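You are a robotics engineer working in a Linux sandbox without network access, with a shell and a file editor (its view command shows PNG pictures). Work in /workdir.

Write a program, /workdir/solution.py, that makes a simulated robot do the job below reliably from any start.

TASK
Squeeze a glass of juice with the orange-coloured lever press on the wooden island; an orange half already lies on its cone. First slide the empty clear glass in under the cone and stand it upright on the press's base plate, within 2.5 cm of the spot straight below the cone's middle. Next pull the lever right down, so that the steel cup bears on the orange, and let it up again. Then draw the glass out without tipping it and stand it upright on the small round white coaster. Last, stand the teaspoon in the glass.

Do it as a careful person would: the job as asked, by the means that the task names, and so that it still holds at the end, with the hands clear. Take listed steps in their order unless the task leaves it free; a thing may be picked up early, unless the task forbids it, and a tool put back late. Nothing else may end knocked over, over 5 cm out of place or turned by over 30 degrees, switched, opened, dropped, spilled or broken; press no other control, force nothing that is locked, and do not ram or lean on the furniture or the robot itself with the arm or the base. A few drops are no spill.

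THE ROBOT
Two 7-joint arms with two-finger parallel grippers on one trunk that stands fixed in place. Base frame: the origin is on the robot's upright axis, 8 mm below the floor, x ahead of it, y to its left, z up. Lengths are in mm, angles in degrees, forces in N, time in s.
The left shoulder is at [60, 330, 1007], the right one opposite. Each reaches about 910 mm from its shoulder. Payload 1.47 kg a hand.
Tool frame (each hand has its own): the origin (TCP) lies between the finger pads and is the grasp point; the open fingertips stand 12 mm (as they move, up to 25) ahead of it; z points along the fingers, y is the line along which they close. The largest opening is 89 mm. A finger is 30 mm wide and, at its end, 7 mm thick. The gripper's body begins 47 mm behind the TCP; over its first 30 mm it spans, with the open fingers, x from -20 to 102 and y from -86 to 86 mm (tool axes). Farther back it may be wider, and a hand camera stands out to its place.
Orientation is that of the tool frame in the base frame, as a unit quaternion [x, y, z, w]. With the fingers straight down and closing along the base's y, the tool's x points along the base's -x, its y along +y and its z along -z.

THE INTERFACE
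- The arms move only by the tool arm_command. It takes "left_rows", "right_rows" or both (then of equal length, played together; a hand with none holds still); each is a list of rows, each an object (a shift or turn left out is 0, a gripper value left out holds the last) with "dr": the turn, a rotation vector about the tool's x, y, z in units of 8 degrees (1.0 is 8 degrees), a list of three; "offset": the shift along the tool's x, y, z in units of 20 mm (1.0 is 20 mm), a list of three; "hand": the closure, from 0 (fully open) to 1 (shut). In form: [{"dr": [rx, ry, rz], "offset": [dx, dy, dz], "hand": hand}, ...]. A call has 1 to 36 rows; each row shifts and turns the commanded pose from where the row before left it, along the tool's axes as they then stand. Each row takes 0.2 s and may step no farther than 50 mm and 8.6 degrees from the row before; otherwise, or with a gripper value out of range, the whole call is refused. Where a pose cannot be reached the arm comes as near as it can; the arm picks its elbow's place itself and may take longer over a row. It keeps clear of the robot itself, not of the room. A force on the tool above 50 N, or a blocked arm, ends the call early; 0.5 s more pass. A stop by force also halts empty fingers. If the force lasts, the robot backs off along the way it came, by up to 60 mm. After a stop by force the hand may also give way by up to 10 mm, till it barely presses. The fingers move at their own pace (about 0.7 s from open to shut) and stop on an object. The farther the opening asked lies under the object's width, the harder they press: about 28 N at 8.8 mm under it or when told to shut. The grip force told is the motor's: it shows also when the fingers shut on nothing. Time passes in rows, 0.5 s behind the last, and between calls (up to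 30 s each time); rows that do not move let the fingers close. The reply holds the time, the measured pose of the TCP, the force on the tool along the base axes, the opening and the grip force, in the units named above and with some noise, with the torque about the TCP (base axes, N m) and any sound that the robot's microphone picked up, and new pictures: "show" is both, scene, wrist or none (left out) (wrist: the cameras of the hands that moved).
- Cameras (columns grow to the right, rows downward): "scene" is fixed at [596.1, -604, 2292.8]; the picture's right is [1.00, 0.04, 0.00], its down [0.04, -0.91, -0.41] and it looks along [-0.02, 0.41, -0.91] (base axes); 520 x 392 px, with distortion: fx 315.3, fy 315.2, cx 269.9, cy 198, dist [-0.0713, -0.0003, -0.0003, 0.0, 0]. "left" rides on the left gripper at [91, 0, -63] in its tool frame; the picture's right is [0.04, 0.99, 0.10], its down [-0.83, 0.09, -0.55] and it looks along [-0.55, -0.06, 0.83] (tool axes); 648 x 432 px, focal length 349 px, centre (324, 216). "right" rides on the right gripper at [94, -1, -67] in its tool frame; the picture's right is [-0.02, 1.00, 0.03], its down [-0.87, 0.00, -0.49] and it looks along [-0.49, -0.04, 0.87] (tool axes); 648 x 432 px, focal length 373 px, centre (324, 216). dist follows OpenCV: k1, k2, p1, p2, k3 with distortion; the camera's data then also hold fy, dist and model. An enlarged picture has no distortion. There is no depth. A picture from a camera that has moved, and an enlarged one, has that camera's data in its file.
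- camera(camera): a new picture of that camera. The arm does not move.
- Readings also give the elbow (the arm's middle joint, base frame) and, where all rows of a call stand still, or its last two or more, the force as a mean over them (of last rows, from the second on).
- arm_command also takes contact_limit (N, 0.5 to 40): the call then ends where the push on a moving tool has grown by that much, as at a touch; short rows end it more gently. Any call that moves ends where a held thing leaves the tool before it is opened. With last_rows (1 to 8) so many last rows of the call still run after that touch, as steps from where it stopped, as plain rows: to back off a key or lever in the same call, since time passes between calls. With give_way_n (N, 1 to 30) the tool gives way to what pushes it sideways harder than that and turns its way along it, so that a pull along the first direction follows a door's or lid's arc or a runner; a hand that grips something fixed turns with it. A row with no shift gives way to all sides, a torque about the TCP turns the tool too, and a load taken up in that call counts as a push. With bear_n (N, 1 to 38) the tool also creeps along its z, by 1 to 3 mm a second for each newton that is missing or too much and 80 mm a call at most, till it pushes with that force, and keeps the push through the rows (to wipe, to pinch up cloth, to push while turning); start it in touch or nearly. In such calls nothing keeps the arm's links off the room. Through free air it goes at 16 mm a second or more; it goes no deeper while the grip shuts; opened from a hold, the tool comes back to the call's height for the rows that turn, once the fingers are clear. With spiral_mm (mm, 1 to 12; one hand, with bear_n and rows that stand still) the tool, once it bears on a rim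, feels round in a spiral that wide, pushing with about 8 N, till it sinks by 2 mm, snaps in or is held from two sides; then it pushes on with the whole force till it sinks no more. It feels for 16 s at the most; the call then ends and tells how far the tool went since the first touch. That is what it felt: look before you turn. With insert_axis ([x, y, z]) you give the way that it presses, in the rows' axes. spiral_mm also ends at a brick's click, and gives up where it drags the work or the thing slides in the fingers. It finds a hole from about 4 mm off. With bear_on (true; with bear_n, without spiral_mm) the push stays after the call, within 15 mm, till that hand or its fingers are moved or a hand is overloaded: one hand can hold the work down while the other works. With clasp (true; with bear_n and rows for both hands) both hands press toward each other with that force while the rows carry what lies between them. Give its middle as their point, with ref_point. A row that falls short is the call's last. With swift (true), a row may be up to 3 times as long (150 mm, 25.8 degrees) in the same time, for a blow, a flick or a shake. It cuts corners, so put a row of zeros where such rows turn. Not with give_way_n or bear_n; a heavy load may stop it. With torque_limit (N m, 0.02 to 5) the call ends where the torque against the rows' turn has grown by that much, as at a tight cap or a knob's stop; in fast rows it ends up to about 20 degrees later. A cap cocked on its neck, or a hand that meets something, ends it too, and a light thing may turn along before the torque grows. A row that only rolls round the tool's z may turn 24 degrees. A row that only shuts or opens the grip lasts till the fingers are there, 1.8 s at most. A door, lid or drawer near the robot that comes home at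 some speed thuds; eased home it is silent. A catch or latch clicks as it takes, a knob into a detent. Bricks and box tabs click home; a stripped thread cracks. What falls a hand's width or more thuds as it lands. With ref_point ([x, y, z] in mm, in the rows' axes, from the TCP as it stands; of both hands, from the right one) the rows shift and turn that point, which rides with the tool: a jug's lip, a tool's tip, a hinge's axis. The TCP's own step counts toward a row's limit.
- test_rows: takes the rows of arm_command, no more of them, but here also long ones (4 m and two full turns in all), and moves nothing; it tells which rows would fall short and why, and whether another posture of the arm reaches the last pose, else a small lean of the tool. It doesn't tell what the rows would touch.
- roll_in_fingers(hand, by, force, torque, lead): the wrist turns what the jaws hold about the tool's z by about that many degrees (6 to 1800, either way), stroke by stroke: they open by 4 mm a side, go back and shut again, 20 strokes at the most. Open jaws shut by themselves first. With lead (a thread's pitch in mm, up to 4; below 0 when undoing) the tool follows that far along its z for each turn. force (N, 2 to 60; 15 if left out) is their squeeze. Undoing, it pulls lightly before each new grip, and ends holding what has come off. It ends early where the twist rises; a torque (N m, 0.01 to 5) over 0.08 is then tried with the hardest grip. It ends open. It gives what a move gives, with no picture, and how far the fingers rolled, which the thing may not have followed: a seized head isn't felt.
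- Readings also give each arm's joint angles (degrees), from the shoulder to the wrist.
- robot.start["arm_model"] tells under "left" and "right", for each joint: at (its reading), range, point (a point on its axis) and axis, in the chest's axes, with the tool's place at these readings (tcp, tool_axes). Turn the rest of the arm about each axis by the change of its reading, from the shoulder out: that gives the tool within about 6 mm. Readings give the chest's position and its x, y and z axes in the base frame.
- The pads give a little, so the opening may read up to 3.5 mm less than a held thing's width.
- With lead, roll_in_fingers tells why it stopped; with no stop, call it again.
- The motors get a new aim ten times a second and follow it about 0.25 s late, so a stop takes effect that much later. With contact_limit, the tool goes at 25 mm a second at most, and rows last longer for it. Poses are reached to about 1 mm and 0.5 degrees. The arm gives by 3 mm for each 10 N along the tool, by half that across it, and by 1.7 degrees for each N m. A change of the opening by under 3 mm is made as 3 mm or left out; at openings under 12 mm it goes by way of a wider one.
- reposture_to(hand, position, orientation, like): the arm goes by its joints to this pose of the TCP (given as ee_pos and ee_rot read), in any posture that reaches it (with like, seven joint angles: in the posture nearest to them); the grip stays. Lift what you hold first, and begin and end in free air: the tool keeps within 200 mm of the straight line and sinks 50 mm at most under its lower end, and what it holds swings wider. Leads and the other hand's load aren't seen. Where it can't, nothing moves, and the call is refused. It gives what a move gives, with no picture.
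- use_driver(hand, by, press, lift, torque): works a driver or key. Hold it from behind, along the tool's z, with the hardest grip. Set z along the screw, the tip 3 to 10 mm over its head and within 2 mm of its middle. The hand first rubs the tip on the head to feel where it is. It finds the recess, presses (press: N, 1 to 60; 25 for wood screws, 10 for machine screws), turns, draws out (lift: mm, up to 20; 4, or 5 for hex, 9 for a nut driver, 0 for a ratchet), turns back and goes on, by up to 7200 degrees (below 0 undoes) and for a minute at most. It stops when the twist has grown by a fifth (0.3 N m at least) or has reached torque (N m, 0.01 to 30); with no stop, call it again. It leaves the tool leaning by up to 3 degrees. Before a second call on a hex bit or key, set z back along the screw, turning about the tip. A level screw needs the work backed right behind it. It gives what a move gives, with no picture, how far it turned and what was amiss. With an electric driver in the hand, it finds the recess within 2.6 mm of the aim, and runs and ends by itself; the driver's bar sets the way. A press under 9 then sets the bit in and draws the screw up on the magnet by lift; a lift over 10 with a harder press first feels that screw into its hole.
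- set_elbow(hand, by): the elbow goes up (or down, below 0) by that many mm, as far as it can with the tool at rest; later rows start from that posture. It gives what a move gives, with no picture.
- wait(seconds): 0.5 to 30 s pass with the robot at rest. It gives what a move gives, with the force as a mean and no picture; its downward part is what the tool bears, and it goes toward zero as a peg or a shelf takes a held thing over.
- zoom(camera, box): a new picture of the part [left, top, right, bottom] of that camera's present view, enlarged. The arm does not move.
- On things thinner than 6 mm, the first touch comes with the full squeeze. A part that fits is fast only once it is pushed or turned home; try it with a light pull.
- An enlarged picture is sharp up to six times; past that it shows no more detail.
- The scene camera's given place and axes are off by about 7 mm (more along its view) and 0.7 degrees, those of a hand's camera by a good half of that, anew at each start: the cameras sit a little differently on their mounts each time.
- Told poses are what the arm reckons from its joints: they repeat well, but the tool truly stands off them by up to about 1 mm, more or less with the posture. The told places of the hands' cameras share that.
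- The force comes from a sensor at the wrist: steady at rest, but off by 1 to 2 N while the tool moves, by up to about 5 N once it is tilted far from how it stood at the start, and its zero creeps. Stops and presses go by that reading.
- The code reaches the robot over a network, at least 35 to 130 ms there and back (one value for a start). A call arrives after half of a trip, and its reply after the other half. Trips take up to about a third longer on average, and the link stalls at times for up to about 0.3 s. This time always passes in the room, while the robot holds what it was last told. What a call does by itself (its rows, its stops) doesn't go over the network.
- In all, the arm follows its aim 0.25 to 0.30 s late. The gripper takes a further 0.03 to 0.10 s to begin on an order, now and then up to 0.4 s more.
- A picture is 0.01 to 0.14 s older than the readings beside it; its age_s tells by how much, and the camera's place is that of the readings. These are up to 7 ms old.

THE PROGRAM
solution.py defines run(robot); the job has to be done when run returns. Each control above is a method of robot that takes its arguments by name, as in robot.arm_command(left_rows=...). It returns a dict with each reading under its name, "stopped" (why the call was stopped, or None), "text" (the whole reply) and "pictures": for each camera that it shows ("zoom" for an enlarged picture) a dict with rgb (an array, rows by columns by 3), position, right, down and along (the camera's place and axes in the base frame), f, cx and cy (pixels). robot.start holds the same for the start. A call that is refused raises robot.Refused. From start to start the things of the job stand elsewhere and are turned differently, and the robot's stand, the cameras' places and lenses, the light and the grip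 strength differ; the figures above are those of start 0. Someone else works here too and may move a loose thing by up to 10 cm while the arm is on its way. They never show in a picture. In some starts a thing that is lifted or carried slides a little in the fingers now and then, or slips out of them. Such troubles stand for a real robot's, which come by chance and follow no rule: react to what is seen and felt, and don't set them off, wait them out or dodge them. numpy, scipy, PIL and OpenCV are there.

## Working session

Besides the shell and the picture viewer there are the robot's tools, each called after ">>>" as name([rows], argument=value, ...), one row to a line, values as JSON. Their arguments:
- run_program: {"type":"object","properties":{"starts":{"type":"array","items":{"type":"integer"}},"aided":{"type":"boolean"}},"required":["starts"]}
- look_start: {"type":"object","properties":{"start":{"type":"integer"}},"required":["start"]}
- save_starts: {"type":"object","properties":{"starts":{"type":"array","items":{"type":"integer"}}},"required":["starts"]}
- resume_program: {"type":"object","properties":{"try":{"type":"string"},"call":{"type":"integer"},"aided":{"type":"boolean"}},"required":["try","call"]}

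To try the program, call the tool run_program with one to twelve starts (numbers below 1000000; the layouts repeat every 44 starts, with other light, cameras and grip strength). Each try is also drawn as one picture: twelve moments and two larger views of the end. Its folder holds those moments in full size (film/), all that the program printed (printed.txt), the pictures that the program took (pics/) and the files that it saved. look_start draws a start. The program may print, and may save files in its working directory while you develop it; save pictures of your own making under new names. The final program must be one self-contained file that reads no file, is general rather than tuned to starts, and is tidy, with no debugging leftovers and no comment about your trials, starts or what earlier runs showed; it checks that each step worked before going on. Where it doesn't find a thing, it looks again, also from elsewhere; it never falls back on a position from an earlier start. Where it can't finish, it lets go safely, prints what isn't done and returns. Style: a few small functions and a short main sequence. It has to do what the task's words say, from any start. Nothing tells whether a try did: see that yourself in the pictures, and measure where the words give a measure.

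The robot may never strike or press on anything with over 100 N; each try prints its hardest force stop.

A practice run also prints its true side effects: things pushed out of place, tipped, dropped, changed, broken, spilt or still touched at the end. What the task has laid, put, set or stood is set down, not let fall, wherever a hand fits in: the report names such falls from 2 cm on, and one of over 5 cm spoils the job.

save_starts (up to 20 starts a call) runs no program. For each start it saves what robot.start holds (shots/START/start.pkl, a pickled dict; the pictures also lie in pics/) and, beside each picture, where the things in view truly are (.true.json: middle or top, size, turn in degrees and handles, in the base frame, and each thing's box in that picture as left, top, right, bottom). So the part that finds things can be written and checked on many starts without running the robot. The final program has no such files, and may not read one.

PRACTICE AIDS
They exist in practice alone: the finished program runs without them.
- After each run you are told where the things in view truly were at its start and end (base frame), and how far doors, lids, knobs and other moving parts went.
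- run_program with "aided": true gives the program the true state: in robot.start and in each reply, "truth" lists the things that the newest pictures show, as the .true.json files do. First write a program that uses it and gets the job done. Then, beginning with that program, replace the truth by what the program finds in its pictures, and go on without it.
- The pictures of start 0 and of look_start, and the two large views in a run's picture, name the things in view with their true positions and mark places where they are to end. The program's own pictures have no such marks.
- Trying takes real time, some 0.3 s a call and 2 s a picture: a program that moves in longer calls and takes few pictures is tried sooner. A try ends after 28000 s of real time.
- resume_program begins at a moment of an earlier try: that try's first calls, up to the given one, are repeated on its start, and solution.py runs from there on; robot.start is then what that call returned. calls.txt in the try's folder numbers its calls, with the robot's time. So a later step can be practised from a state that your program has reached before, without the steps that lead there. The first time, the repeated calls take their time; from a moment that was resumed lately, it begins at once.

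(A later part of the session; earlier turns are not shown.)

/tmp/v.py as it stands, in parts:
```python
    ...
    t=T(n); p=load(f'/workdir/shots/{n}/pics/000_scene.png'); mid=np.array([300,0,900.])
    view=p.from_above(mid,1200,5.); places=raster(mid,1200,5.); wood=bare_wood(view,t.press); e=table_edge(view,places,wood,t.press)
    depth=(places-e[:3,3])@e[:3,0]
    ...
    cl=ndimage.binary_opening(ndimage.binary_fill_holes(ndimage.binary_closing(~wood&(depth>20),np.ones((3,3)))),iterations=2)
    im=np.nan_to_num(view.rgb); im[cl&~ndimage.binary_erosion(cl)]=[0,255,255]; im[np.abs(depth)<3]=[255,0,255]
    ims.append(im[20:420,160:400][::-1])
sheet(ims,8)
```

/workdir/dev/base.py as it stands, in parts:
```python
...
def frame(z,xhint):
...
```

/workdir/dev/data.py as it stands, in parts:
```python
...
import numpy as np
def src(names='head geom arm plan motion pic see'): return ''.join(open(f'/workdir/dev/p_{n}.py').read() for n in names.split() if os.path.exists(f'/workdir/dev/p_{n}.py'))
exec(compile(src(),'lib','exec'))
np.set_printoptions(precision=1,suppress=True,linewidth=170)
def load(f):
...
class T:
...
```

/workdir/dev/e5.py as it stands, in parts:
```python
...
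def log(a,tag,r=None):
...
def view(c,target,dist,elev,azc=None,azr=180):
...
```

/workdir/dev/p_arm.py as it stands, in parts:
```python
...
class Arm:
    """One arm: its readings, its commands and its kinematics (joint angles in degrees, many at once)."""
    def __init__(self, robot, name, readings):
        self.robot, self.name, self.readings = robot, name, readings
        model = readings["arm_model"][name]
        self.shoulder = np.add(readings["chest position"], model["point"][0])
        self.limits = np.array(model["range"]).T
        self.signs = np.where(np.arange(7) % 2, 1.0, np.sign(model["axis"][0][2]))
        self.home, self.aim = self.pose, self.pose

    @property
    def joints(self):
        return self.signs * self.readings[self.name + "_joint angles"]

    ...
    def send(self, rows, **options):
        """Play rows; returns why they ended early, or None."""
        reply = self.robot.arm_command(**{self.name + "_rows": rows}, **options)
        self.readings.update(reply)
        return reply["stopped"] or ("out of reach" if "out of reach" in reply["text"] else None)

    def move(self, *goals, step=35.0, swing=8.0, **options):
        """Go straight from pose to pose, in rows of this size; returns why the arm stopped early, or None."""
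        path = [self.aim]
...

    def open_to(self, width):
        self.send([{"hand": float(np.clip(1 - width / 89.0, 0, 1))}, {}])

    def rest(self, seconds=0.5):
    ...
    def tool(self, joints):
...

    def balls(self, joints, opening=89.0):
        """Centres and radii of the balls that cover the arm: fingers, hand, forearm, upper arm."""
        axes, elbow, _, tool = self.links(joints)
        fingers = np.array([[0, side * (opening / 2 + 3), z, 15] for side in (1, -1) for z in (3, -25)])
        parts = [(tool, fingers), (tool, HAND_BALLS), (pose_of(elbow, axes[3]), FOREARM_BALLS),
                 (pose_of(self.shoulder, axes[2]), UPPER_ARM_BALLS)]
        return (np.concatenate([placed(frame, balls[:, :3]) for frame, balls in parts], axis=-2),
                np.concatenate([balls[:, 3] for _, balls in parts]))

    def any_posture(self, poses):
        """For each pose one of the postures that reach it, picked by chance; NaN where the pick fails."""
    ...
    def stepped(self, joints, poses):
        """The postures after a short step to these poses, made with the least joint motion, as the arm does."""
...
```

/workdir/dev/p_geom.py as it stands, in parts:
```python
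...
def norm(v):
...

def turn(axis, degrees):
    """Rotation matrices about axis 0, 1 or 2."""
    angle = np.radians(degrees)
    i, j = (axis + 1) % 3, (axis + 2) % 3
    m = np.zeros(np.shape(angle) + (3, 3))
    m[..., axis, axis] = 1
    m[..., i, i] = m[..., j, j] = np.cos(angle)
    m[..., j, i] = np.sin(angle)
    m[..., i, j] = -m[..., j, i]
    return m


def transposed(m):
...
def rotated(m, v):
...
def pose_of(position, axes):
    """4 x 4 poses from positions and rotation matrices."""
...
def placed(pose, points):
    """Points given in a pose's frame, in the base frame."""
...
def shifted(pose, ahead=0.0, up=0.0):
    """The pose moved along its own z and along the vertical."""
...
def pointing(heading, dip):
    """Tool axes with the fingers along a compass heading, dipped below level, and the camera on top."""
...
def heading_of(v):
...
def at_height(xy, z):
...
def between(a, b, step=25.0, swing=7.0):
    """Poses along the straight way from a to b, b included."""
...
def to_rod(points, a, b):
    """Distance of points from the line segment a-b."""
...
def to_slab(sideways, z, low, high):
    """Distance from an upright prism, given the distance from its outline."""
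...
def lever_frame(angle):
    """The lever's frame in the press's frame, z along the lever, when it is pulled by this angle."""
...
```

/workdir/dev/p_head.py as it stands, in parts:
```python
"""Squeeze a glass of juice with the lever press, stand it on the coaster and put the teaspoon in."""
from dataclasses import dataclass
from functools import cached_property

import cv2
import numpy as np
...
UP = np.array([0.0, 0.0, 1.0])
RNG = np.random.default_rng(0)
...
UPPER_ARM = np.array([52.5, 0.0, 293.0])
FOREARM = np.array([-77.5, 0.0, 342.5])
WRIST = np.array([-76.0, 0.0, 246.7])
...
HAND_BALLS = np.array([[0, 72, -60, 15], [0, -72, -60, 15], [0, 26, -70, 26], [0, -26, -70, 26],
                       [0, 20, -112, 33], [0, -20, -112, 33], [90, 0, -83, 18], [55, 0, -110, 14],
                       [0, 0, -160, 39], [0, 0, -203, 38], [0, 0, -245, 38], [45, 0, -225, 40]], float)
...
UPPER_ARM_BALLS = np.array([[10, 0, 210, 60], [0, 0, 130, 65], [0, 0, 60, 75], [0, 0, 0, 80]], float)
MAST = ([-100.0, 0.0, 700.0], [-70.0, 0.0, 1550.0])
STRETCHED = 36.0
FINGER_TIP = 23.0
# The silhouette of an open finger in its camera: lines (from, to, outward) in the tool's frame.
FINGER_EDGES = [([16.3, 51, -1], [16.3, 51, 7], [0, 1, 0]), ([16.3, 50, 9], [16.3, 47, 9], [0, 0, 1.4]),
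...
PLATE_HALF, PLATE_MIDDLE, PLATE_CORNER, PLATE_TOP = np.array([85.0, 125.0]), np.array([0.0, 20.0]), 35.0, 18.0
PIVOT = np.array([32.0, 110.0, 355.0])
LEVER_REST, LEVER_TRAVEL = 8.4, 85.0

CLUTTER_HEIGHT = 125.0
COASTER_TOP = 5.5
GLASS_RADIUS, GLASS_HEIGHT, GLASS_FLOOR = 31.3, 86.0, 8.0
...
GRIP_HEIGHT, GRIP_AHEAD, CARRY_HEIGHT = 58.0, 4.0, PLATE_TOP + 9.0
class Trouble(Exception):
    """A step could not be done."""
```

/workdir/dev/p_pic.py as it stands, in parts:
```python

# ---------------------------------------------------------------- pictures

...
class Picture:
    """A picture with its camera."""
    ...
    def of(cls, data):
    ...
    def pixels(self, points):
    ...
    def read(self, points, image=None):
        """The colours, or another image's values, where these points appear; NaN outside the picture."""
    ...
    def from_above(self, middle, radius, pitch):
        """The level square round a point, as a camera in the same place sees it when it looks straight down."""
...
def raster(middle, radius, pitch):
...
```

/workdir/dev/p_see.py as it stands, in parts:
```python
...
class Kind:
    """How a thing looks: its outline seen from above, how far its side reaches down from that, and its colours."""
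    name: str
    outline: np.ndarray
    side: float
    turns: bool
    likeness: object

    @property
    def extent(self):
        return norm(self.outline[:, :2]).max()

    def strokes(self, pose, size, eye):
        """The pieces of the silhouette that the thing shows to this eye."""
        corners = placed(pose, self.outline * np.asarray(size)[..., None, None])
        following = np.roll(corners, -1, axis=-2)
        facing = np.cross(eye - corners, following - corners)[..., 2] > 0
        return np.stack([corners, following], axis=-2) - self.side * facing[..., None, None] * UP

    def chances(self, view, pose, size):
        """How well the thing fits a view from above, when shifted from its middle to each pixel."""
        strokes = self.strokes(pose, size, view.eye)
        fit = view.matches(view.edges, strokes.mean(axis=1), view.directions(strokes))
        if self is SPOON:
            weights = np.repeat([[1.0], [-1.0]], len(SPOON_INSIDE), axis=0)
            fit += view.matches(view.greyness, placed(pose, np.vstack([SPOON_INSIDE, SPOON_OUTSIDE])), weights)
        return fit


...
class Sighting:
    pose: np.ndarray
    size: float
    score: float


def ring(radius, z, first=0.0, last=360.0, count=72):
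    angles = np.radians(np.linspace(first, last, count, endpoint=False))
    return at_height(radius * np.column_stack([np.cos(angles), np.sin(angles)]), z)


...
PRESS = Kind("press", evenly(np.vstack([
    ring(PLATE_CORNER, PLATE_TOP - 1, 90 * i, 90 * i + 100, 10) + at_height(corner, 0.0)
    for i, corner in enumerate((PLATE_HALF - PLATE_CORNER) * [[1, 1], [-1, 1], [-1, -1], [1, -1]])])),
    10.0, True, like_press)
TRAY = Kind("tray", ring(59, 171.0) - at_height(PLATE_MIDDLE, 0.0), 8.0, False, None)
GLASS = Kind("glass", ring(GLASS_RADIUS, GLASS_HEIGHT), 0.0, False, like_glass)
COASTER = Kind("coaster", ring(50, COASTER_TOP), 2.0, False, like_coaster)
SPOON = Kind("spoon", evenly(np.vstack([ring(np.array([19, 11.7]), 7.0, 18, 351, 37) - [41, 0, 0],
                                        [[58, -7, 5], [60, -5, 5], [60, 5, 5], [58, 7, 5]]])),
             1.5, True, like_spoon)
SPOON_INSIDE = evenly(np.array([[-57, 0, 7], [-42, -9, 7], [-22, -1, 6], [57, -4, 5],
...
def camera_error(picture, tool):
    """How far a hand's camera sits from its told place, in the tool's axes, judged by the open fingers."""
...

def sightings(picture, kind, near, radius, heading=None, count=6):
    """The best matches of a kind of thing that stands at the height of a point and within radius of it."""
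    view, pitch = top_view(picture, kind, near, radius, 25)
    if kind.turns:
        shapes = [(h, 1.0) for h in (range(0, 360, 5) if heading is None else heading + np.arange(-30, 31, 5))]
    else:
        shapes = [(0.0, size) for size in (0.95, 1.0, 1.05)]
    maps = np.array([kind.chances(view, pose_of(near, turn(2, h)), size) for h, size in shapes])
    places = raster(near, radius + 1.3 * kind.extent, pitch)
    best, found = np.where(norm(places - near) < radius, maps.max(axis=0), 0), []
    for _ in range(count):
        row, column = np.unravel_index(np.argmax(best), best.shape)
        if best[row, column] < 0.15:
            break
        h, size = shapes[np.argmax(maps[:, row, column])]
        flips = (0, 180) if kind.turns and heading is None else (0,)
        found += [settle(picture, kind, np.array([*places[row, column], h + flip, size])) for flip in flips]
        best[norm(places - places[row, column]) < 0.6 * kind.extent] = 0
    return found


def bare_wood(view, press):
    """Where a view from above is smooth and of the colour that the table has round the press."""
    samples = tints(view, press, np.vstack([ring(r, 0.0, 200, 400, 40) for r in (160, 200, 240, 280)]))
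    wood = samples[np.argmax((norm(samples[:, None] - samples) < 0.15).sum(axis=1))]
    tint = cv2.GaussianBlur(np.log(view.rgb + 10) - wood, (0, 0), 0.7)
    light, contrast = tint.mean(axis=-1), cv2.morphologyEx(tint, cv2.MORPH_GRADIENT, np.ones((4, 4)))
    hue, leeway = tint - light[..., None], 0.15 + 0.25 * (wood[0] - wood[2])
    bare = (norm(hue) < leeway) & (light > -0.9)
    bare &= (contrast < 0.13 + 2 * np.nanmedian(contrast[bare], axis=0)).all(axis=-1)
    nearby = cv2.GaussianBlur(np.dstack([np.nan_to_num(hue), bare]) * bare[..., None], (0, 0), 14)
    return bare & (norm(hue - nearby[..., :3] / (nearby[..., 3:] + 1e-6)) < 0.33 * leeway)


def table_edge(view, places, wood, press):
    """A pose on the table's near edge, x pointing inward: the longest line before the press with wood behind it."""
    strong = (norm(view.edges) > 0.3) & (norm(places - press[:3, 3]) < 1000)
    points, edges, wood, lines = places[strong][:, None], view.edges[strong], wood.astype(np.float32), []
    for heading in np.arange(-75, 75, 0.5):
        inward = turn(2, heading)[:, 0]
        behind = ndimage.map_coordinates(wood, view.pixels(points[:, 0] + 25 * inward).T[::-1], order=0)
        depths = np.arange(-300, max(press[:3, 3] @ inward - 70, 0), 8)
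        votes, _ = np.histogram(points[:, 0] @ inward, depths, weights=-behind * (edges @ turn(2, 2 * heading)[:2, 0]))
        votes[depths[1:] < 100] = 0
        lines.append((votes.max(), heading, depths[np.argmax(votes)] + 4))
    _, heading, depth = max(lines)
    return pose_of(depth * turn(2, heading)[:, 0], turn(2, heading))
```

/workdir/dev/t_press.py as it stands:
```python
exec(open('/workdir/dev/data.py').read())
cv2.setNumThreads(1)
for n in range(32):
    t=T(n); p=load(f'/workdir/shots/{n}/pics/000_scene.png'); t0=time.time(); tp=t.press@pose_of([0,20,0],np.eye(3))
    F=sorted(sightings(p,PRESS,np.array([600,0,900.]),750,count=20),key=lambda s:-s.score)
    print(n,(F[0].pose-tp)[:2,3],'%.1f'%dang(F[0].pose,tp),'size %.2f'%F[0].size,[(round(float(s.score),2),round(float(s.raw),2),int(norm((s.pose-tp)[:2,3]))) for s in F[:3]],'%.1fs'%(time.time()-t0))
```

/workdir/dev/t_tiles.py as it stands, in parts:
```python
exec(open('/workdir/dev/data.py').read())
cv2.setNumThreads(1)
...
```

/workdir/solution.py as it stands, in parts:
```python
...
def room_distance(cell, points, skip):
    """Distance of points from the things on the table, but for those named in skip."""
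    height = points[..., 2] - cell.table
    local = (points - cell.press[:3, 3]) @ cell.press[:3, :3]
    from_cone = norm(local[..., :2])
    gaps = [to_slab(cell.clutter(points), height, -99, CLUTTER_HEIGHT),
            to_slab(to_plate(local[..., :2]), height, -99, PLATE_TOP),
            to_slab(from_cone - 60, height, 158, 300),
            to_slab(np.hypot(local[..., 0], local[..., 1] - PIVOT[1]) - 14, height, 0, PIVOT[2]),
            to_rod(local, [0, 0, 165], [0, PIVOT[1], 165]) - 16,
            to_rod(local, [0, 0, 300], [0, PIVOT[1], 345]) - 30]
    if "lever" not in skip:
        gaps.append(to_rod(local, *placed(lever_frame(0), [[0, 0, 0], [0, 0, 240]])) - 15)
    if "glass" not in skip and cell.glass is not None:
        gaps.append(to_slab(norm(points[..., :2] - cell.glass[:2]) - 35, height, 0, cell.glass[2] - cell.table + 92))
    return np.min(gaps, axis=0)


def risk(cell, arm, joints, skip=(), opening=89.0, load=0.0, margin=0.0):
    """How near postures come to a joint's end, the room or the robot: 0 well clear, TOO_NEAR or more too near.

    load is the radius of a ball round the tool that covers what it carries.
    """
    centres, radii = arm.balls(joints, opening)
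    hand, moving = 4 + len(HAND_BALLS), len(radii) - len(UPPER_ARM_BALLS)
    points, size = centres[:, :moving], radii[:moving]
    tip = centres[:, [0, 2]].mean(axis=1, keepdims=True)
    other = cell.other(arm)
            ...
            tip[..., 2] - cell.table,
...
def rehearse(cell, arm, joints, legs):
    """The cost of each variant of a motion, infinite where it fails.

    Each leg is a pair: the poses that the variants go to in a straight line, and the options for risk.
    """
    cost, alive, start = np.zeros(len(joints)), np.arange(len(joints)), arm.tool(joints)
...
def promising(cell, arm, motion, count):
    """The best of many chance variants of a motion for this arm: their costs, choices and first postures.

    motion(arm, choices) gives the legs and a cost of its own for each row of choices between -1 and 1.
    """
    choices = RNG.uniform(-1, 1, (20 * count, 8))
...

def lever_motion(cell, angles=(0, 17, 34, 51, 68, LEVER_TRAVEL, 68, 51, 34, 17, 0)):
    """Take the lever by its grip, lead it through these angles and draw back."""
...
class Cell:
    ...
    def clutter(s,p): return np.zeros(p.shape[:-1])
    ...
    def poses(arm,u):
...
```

View /tmp/a.png

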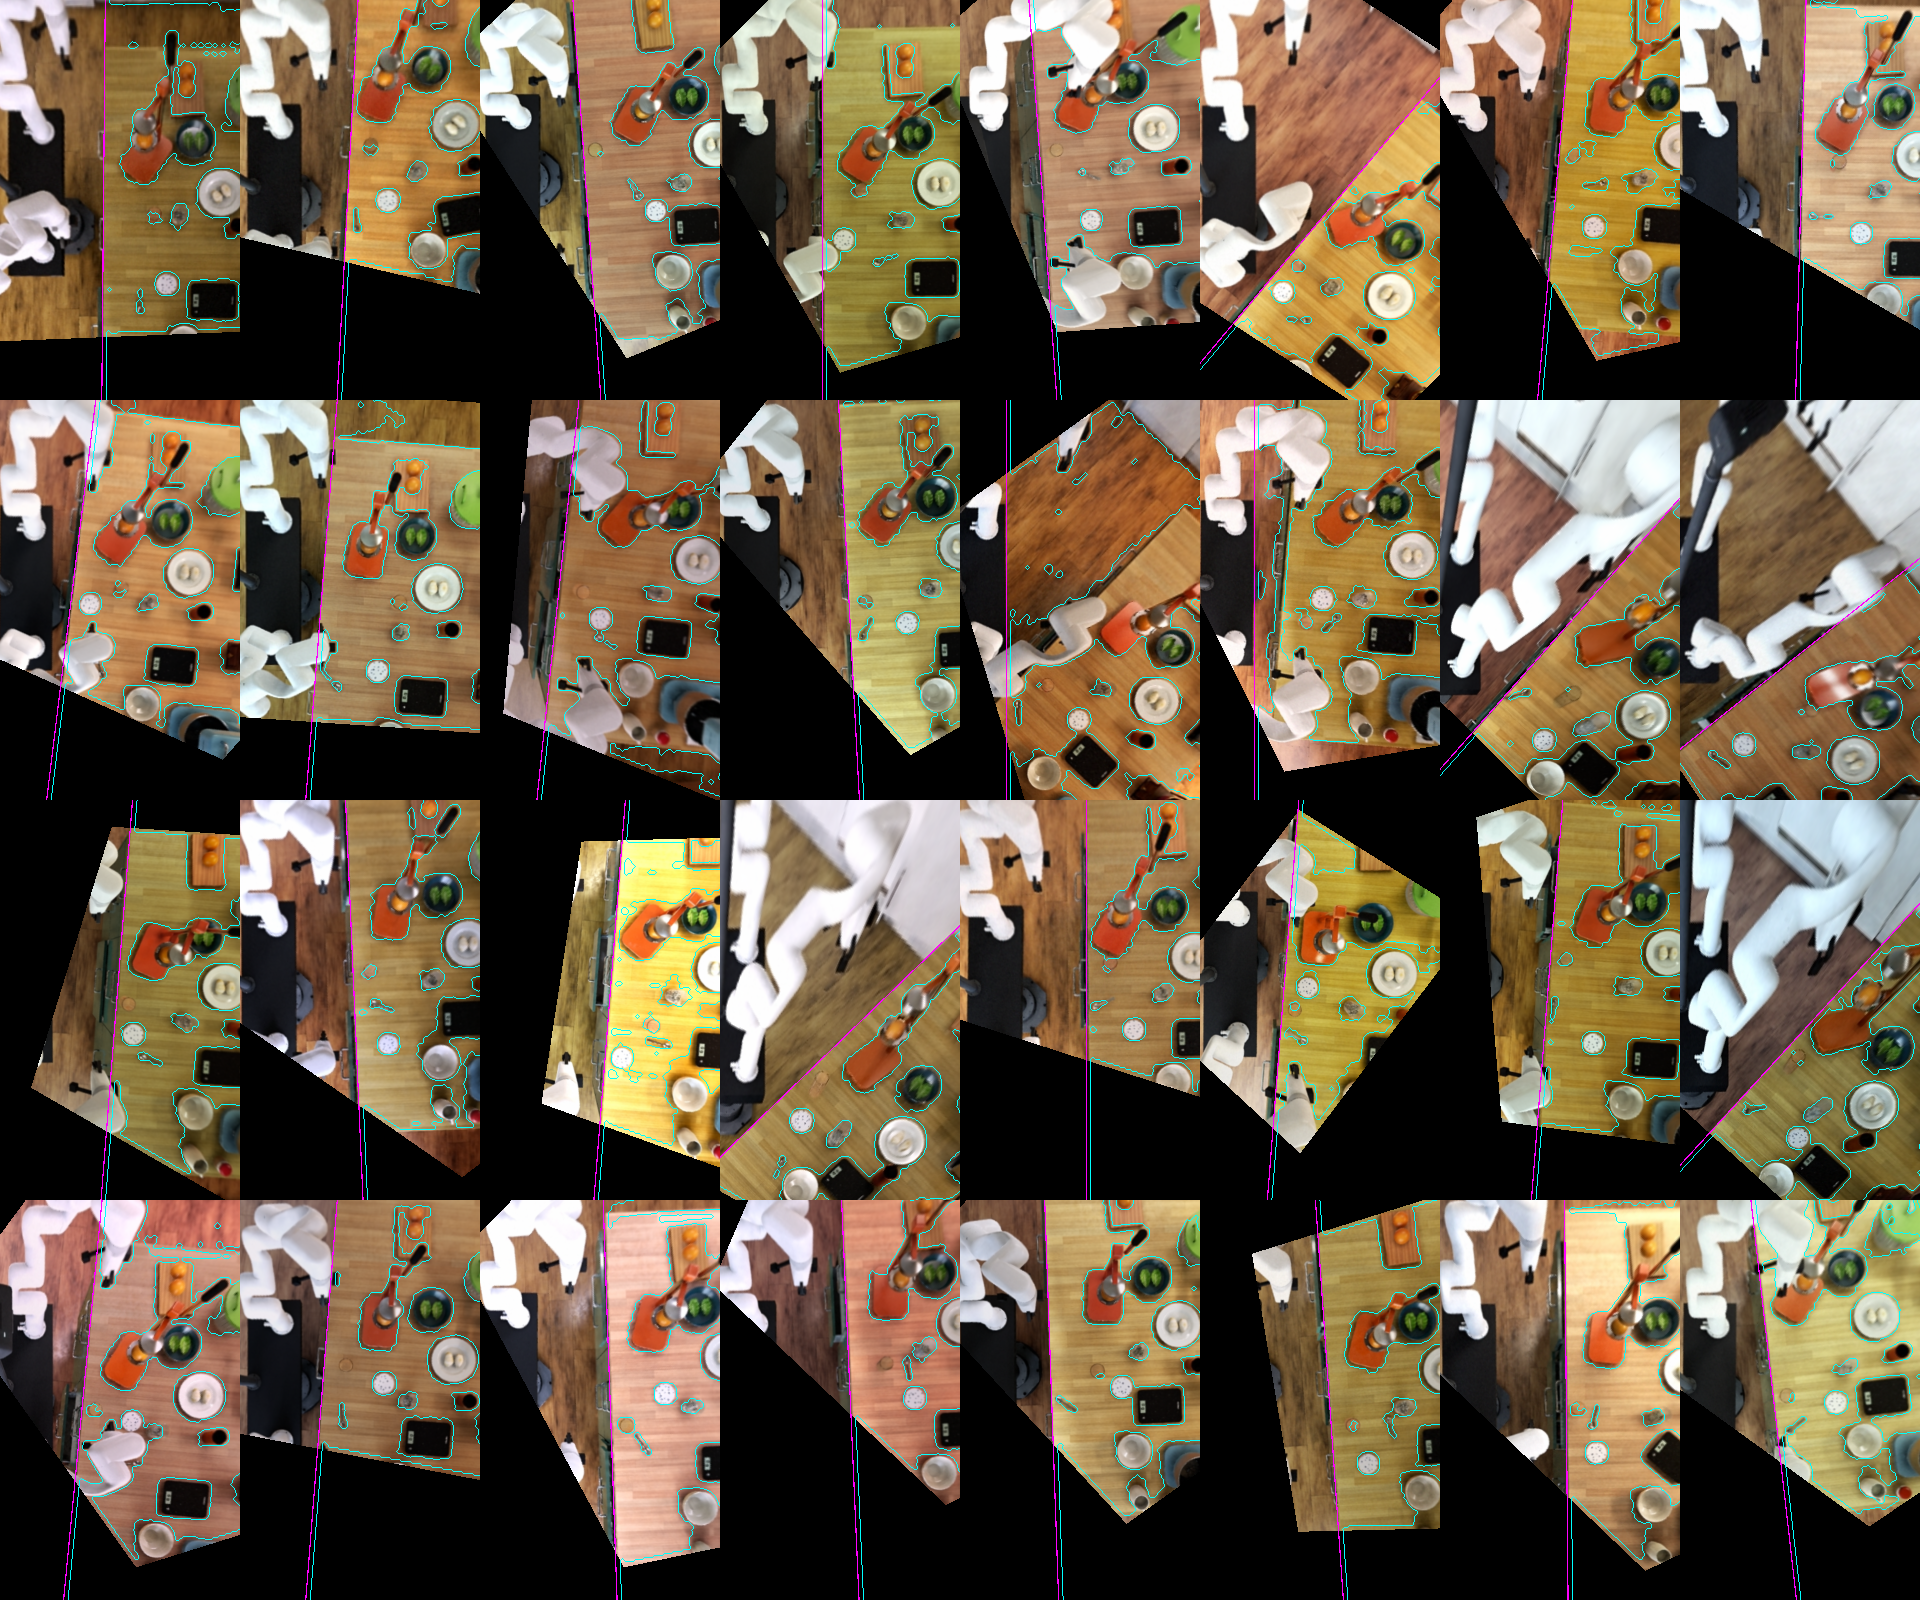

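```bash
cd /workdir && python3 - <<'E'
s=open('dev/p_see.py').read()
a=s.index('def bare_wood')
s=s[:a]+'''def bare_wood(view, press):
    """Where a view from above is smooth and of the colour that the table has round the press."""
    tint = cv2.GaussianBlur(np.log(view.rgb + 0.3 * view.rgb.mean(axis=-1, keepdims=True) + 10), (0, 0), 0.7)
    samples = view.read(placed(press, np.vstack([ring(r, 0.0, 200, 400, 40) for r in (160, 200, 240, 280)])), tint)
    wood = samples[np.argmax((norm(samples[:, None] - samples) < 0.12).sum(axis=1))]
    light, contrast = (tint - wood).mean(axis=-1), cv2.morphologyEx(tint, cv2.MORPH_GRADIENT, np.ones((4, 4)))
    hue, leeway = tint - wood - light[..., None], 0.1 + 0.3 * (wood[0] - wood[2])
    bare = (norm(hue) < leeway) & (light > -0.9)
    bare &= (contrast < 0.13 + 2 * np.nanmedian(contrast[bare], axis=0)).all(axis=-1)
    nearby = cv2.GaussianBlur(np.dstack([np.nan_to_num(hue), bare]) * bare[..., None], (0, 0), 14)
    return bare & (norm(hue - nearby[..., :3] / (nearby[..., 3:] + 1e-6)) < 0.35 * leeway)


def table_edge(view, places, press):
    """A pose on the table's near edge, x pointing inward: the longest line before the press with wood behind it."""
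    strong = (norm(view.edges) > 0.3) & (norm(places - press[:3, 3]) < 1000)
    points, edges, wood, lines = places[strong], view.edges[strong], bare_wood(view, press).astype(float), []
    for heading in np.arange(-75, 75, 0.5):
        inward, depths = turn(2, heading)[:, 0], np.arange(180, 900, 8)
        behind = sum(ndimage.map_coordinates(wood, view.pixels(points + depth * inward).T[::-1], order=0)
                     for depth in (25, 50, 90))
        votes, _ = np.histogram(points @ inward, depths, weights=-behind * (edges @ turn(2, 2 * heading)[:2, 0]))
        votes[depths[1:] > press[:3, 3] @ inward - 70] = 0
        lines.append((votes.max(), heading, depths[np.argmax(votes)] + 4))
    _, heading, depth = max(lines)
    return pose_of(depth * turn(2, heading)[:, 0], turn(2, heading))
'''
open('dev/p_see.py','w').write(s)
E
sed -i 's/table_edge(view,places,wood,t.press)/table_edge(view,places,t.press)/; s/^    im=np.nan_to_num/    lab,_=ndimage.label(cl);cl\&=np.bincount(lab.ravel())[lab]>60\n    im=np.nan_to_num/; s/sheet(ims,8)/sheet([i[60:] for i in ims],8)/' /tmp/v.py; python3 /tmp/v.py | sed 's/\[[^]]*\]//g'
```

```text
0 -0.5 416.0 ; 1 -3.0 440.0 ; 2 4.0 424.0 ; 3 0.0 408.0 ; 4 4.0 304.0 ; 5 -40.0 512.0 ; 6 -5.0 480.0 ; 7 -1.5 504.0 ; 8 -7.0 264.0 ; 9 -5.0 312.0 ; 10 -6.0 296.0 ; 11 3.0 536.0 ; 12 -43.5 488.0 ; 13 -5.0 312.0 ; 14 -41.5 552.0 ; 15 -51.5 600.0 ; 16 -4.5 488.0 ; 17 2.5 464.0 ; 18 -4.5 552.0 ; 19 -46.0 568.0 ; 20 0.0 528.0 ; 21 -4.5 320.0 ; 22 -4.5 440.0 ; 23 -42.5 552.0 ; 24 -5.5 320.0 ; 25 -4.5 312.0 ; 26 2.0 552.0 ; 27 2.5 544.0 ; 28 2.0 352.0 ; 29 4.0 536.0 ; 30 1.0 528.0 ; 31 6.5 352.0 ; 
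```

View /tmp/a.png

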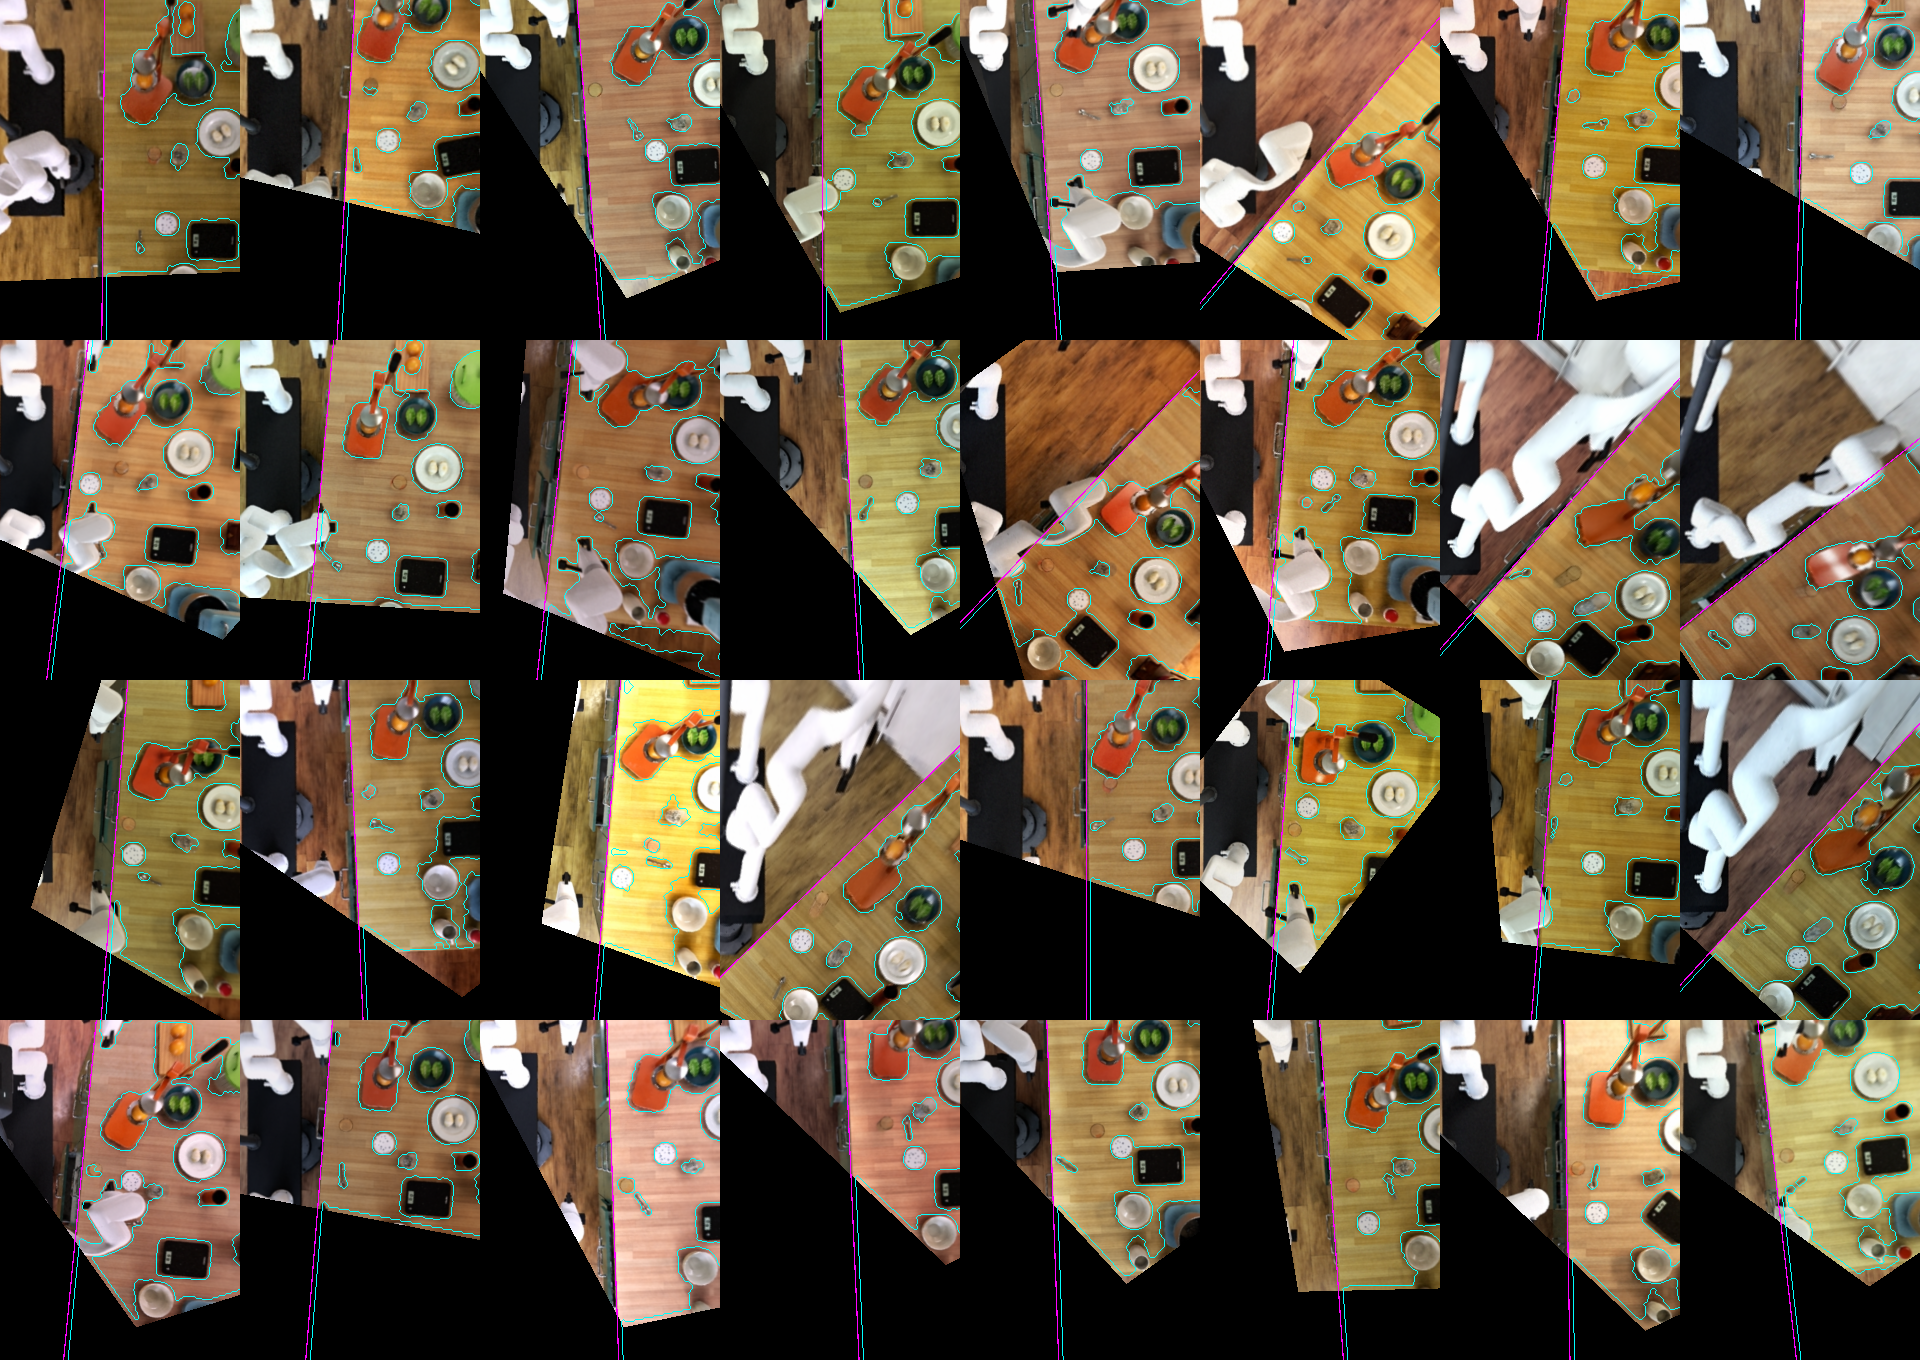

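```bash
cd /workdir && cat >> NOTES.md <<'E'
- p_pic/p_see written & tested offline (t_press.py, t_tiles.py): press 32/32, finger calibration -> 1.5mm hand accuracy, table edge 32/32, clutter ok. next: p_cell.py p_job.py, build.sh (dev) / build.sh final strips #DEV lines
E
cat > dev/p_plan.py <<'E'


# ---------------------------------------------------------------- planning

def room_distance(cell, points, skip=()):
    """Distance of points from the things on the table, but for those named in skip."""
    height = points[..., 2] - cell.table
    local = (points - cell.press[:3, 3]) @ cell.press[:3, :3]
    gaps = [to_slab(to_plate(local[..., :2]), height, -99, PLATE_TOP),
            to_slab(norm(local[..., :2]) - 60, height, 158, 300),
            to_slab(np.hypot(local[..., 0], local[..., 1] - PIVOT[1]) - 14, height, 0, PIVOT[2]),
            to_rod(local, [0, 0, 165], [0, PIVOT[1], 165]) - 16,
            to_rod(local, [0, 0, 300], [0, PIVOT[1], 345]) - 30]
    if "clutter" not in skip:
        gaps.append(to_slab(cell.to_clutter(points), height, -99, CLUTTER_HEIGHT))
    if "lever" not in skip:
        gaps.append(to_rod(local, *placed(lever_frame(0), [[0, 0, 0], [0, 0, LEVER_LENGTH]])) - 15)
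    if "glass" not in skip and cell.glass is not None:
        gaps.append(to_slab(apart(points, cell.glass) - 35, height, 0, cell.glass[2] - cell.table + 92))
    return np.min(gaps, axis=0)


def risk(cell, arm, joints, skip=(), opening=OPEN, load=0.0, margin=0.0):
    """How near postures come to a joint's end, the room or the robot: 0 well clear, TOO_NEAR or more too near.

    load is the radius of a ball round the tool that covers what it carries.
    """
    centres, radii = arm.balls(joints, opening)
    hand, moving = 4 + len(HAND_BALLS), len(radii) - len(UPPER_ARM_BALLS)
    points, size = centres[:, :moving], radii[:moving]
    tip = centres[:, [0, 2]].mean(axis=1, keepdims=True)
    other = cell.arms[arm is cell.arms[0]]
    other_centres, other_radii = other.balls(other.joints)
    squares = (points ** 2).sum(-1)[..., None] - 2 * points @ other_centres.T + (other_centres ** 2).sum(-1)
    room = [room_distance(cell, points, skip) - size,
            points[:, 4:, 2] - size[4:] - cell.table - 8,
            tip[..., 2] - cell.table,
            (np.sqrt(np.abs(squares)) - other_radii).min(axis=-1) - size - 20]
    if load:
        room.append(room_distance(cell, at_height(tip, np.maximum(tip[..., 2], cell.table + 90)), skip) - load)
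    outer, outer_size = points[:, :hand + 2], size[:hand + 2]
    body = [to_rod(outer, arm.shoulder - 300 * UP, arm.shoulder) - 80 - outer_size,
            norm(outer - centres[:, [moving]]) - 60 - outer_size,
            norm(outer - centres[:, [moving + 1]]) - 65 - outer_size,
            to_rod(points, *MAST) - 70 - size]
    angles = [joints - arm.limits[0] - 6, arm.limits[1] - joints - 6, joints[:, [3]] - STRETCHED]
    slack = np.concatenate([(g - margin) / 35 for g in room] + [g / 35 for g in body] + [a / 20 for a in angles], 1)
    least = slack.min(axis=1)
    return np.where(least > 0, (np.maximum(1 - slack, 0) ** 3).sum(axis=1), TOO_NEAR * (1 - least))


def rehearse(cell, arm, joints, legs, limit=TOO_NEAR):
    """The cost of each variant of a motion, infinite where it fails.

    Each leg is a pair: the poses that the variants go to in a straight line, and the options for risk.
    """
    cost, alive, start = np.zeros(len(joints)), np.arange(len(joints)), arm.tool(joints)
    allowed = np.maximum(risk(cell, arm, joints, **legs[0][1]) + 2, limit)
    for goal, options in legs:
        live, worst = np.arange(len(alive)), np.zeros(len(alive))
        for pose in between(start[alive], goal[alive], 30.0, 8.0):
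            moved = arm.stepped(joints, pose[live])
            travel, danger, who = norm(moved - joints), risk(cell, arm, moved, **options), alive[live]
            keep = (travel < 30) & (danger < allowed[who])
            allowed[who] = np.clip(danger + 2, limit, allowed[who])
            cost[who] += np.where(keep, travel / 200, np.inf)
            worst[live] = np.maximum(worst[live], np.minimum(danger, 10))
            joints, live = moved[keep], live[keep]
            if not len(live):
                return cost
        cost[alive] += worst
        alive, start = alive[live], goal
    return cost


def promising(cell, arm, motion, count):
    """The best of many chance variants of a motion for this arm: their costs, choices and first postures.

    motion(arm, choices) gives the legs by name and a cost of its own for each row of choices between -1 and 1.
    """
    choices = RNG.uniform(-1, 1, (20 * count, 8))
    legs, cost = motion(arm, choices)
    first, options = next(iter(legs.values()))
    spans = [norm(poses[:, :3, 3] - WRIST[2] * poses[:, :3, 2] - arm.shoulder) for poses, _ in legs.values()]
    which = np.flatnonzero((np.max(spans, axis=0) < norm(UPPER_ARM) + norm(FOREARM) + 40) & np.isfinite(cost))
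    which = np.resize(which, 20 * count * bool(len(which)))
    joints = arm.any_posture(first[which])
    usable = np.flatnonzero(((joints > arm.limits[0]) & (joints < arm.limits[1])).all(axis=1))[:3 * count]
    usable = usable[risk(cell, arm, joints[usable], **options) < TOO_NEAR][:count] if len(usable) else usable
    if not len(usable):
        return np.zeros(0), choices[:0], joints[:0]
    choices, joints = choices[which[usable]], joints[usable]
    legs, cost = motion(arm, choices)
    cost = cost + rehearse(cell, arm, joints, list(legs.values())) + norm(joints - arm.joints) / 200
    best = np.argsort(cost)[:min(20, np.isfinite(cost).sum())]
    return cost[best], choices[best], joints[best]


def best_way(cell, arm, motion, choices, goals, count):
    """The cheapest of many ways to one of these postures and on through its variant: cost, choices and poses."""
    which = np.resize(np.arange(len(goals)), count)
    start, goals = np.tile(arm.joints, (count, 1)), goals[which]
    detour = RNG.normal(0, 1, (count, 7)) * np.linspace(0, 60, count)[:, None]
    way = [(arm.tool(start + t * (goals - start) + 4 * t * (1 - t) * detour), {"margin": 12.0 * (t < 0.9)})
           for t in np.linspace(0, 1, 9)[1:]]
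    legs, cost = motion(arm, choices[which])
    cost = cost + rehearse(cell, arm, start, way + list(legs.values()))
    best = np.argmin(cost)
    return cost[best], choices[which[[best]]], [poses[best] for poses, _ in way]


def plan(cell, motion, arms=None):
    """The best Move that makes a motion, or None."""
    for count in (400, 1500):
        options = [(arm, *promising(cell, arm, motion, count)) for arm in arms or cell.arms]
        found, least = None, np.inf
        for arm, costs, choices, goals in sorted((o for o in options if len(o[1])), key=lambda o: o[1][0]):
            if costs[0] < least:
                cost, choice, way = best_way(cell, arm, motion, choices, goals, count // 2)
                if cost < least:
                    found, least = Move(cell, arm, motion, choice, way, []), cost
        if found:
            note("plan", motion.__qualname__.split(".")[0], found.arm.name, "%.1f" % least, count, found.choice[0, :6].round(2).tolist())  #DEV
            return found
    note("NOPLAN", motion.__qualname__.split(".")[0])  #DEV
    return None


def begin(cell, motions, purpose):
    """Plan the first of these motions that can be made and take the arm to its beginning."""
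    for motion in motions:
        move = plan(cell, motion)
        if move:
            move.arm.go(*move.way, step=48)
            return move
    raise Trouble("no arm can " + purpose)


@dataclass
class Move:
    """A planned motion, with the way to its beginning and the trail of poses that it has passed."""
    cell: "Cell"
    arm: Arm
    motion: Callable
    choice: np.ndarray
    way: list
    trail: list

    def pose(self, leg):
        return self.motion(self.arm, self.choice)[0][leg][0][0]

    def go(self, *legs, **options):
        for leg in legs:
            self.trail.append(self.arm.aim)
            self.arm.go(self.pose(leg), **options)
            note("  ", leg, self.arm.pose[:3, 3], "w", self.arm.opening, "F", self.arm.force)  #DEV

    def adjust(self, first, settled=0):
        """Plan anew from this leg on, as things stand now; so many of the first choices can't change any more."""
        changes = np.linspace(0, 1, 200)[:, None] ** 2 * RNG.normal(size=(200, 8))
        changes[:, :settled] = 0
        choices = np.clip(self.choice + changes, -1, 1)
        legs, cost = self.motion(self.arm, choices)
        rest = list(legs.values())[list(legs).index(first):]
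        cost = cost + rehearse(self.cell, self.arm, np.tile(self.arm.joints, (200, 1)), rest, 1.15 * TOO_NEAR)
        if not np.isfinite(cost).any():
            raise Trouble("the planned way is no longer open")
        self.choice = choices[[np.argmin(cost + 4 * np.sqrt(norm(changes)))]]
E
cat > dev/p_motion.py <<'E'


# ---------------------------------------------------------------- motions

def over_the_edge(cell, *poses):
    """A cost for carrying something near or beyond the table's edge."""
    return sum(np.clip(1 - cell.depth(pose[..., :3, 3]) / 60, 0, 2) ** 2 for pose in poses)


def view_motion(target, distance, heading=None):
    """Look down on a target with a hand's camera."""
    def motion(arm, u):
        toward = (heading_of(target - arm.shoulder) if heading is None else heading) + 110 * u[:, 0]
        dip = 48 + 14 * u[:, 1]
        axes, eye = pointing(toward, dip - CAMERA_DIP), target - distance * pointing(toward, dip)[..., 2]
        return {"view": (pose_of(eye - axes @ CAMERA_PLACE, axes), {"margin": 20.0})}, u[:, 1] ** 2
    return motion


def park_motion(arm, u):
    return {"parked": (np.tile(arm.tool(arm.parked), (len(u), 1, 1)), {})}, 0.0


def touch_motion(spot):
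    """Come straight down on a spot with the fingertips."""
    def motion(arm, u):
        touch = pose_of(spot + FINGER_TIP * UP, pointing(180 * u[:, 0], 90.0))
        return {"above": (shifted(touch, up=100), {}), "near": (shifted(touch, up=35), {}), "touch": (touch, {})}, 0.0
    return motion


def glass_motion(cell, goal):
    """Take the glass from the side, carry it level and low to goal(), set it down and draw back."""
    def grip(foot, heading):
        return shifted(pose_of(foot + GRIP_HEIGHT * UP, pointing(heading, 3.0)), -GRIP_AHEAD)

    def carried(foot, heading):
        return grip(at_height(foot, cell.table + CARRY_HEIGHT), heading)

    def motion(arm, u):
        source, target = cell.glass, goal()
        first = heading_of(source - arm.shoulder) + 110 * u[:, 0]
        last = heading_of(target - arm.shoulder) + 110 * u[:, 1]
        from_cone, to_cone = apart(source, cell.spot) < 80, apart(target, cell.spot) < 80
        target = target - 5.0 * to_cone * pointing(last, 0.0)[..., 2]
        take, lifted = grip(source, first), carried(source, first)
        leave, over = grip(target, last), carried(target, last)
        out, entry = shifted(lifted, -80.0 * from_cone), shifted(over, -80.0 * to_cone)
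        via = carried((out + entry)[:, :2, 3] / 2 + 170 * u[:, 2:4] ** 3, (first + last) / 2 + 30 * u[:, 4] ** 3)
        free, holding = {"skip": ["glass"]}, {"skip": ["glass"], "opening": 64.0, "load": 36.0}
        return {"standoff": (shifted(take, -130, 60), {}), "near": (shifted(take, -75, 5), {}), "take": (take, free),
                "lifted": (lifted, holding), "out": (out, holding), "via": (via, holding), "entry": (entry, holding),
                "over": (over, holding), "leave": (leave, free), "back": (shifted(leave, -75, 3), free),
                "clear": (shifted(leave, -130, 60), free)}, over_the_edge(cell, out, via, entry)
    return motion


def lever_hold(u, angle):
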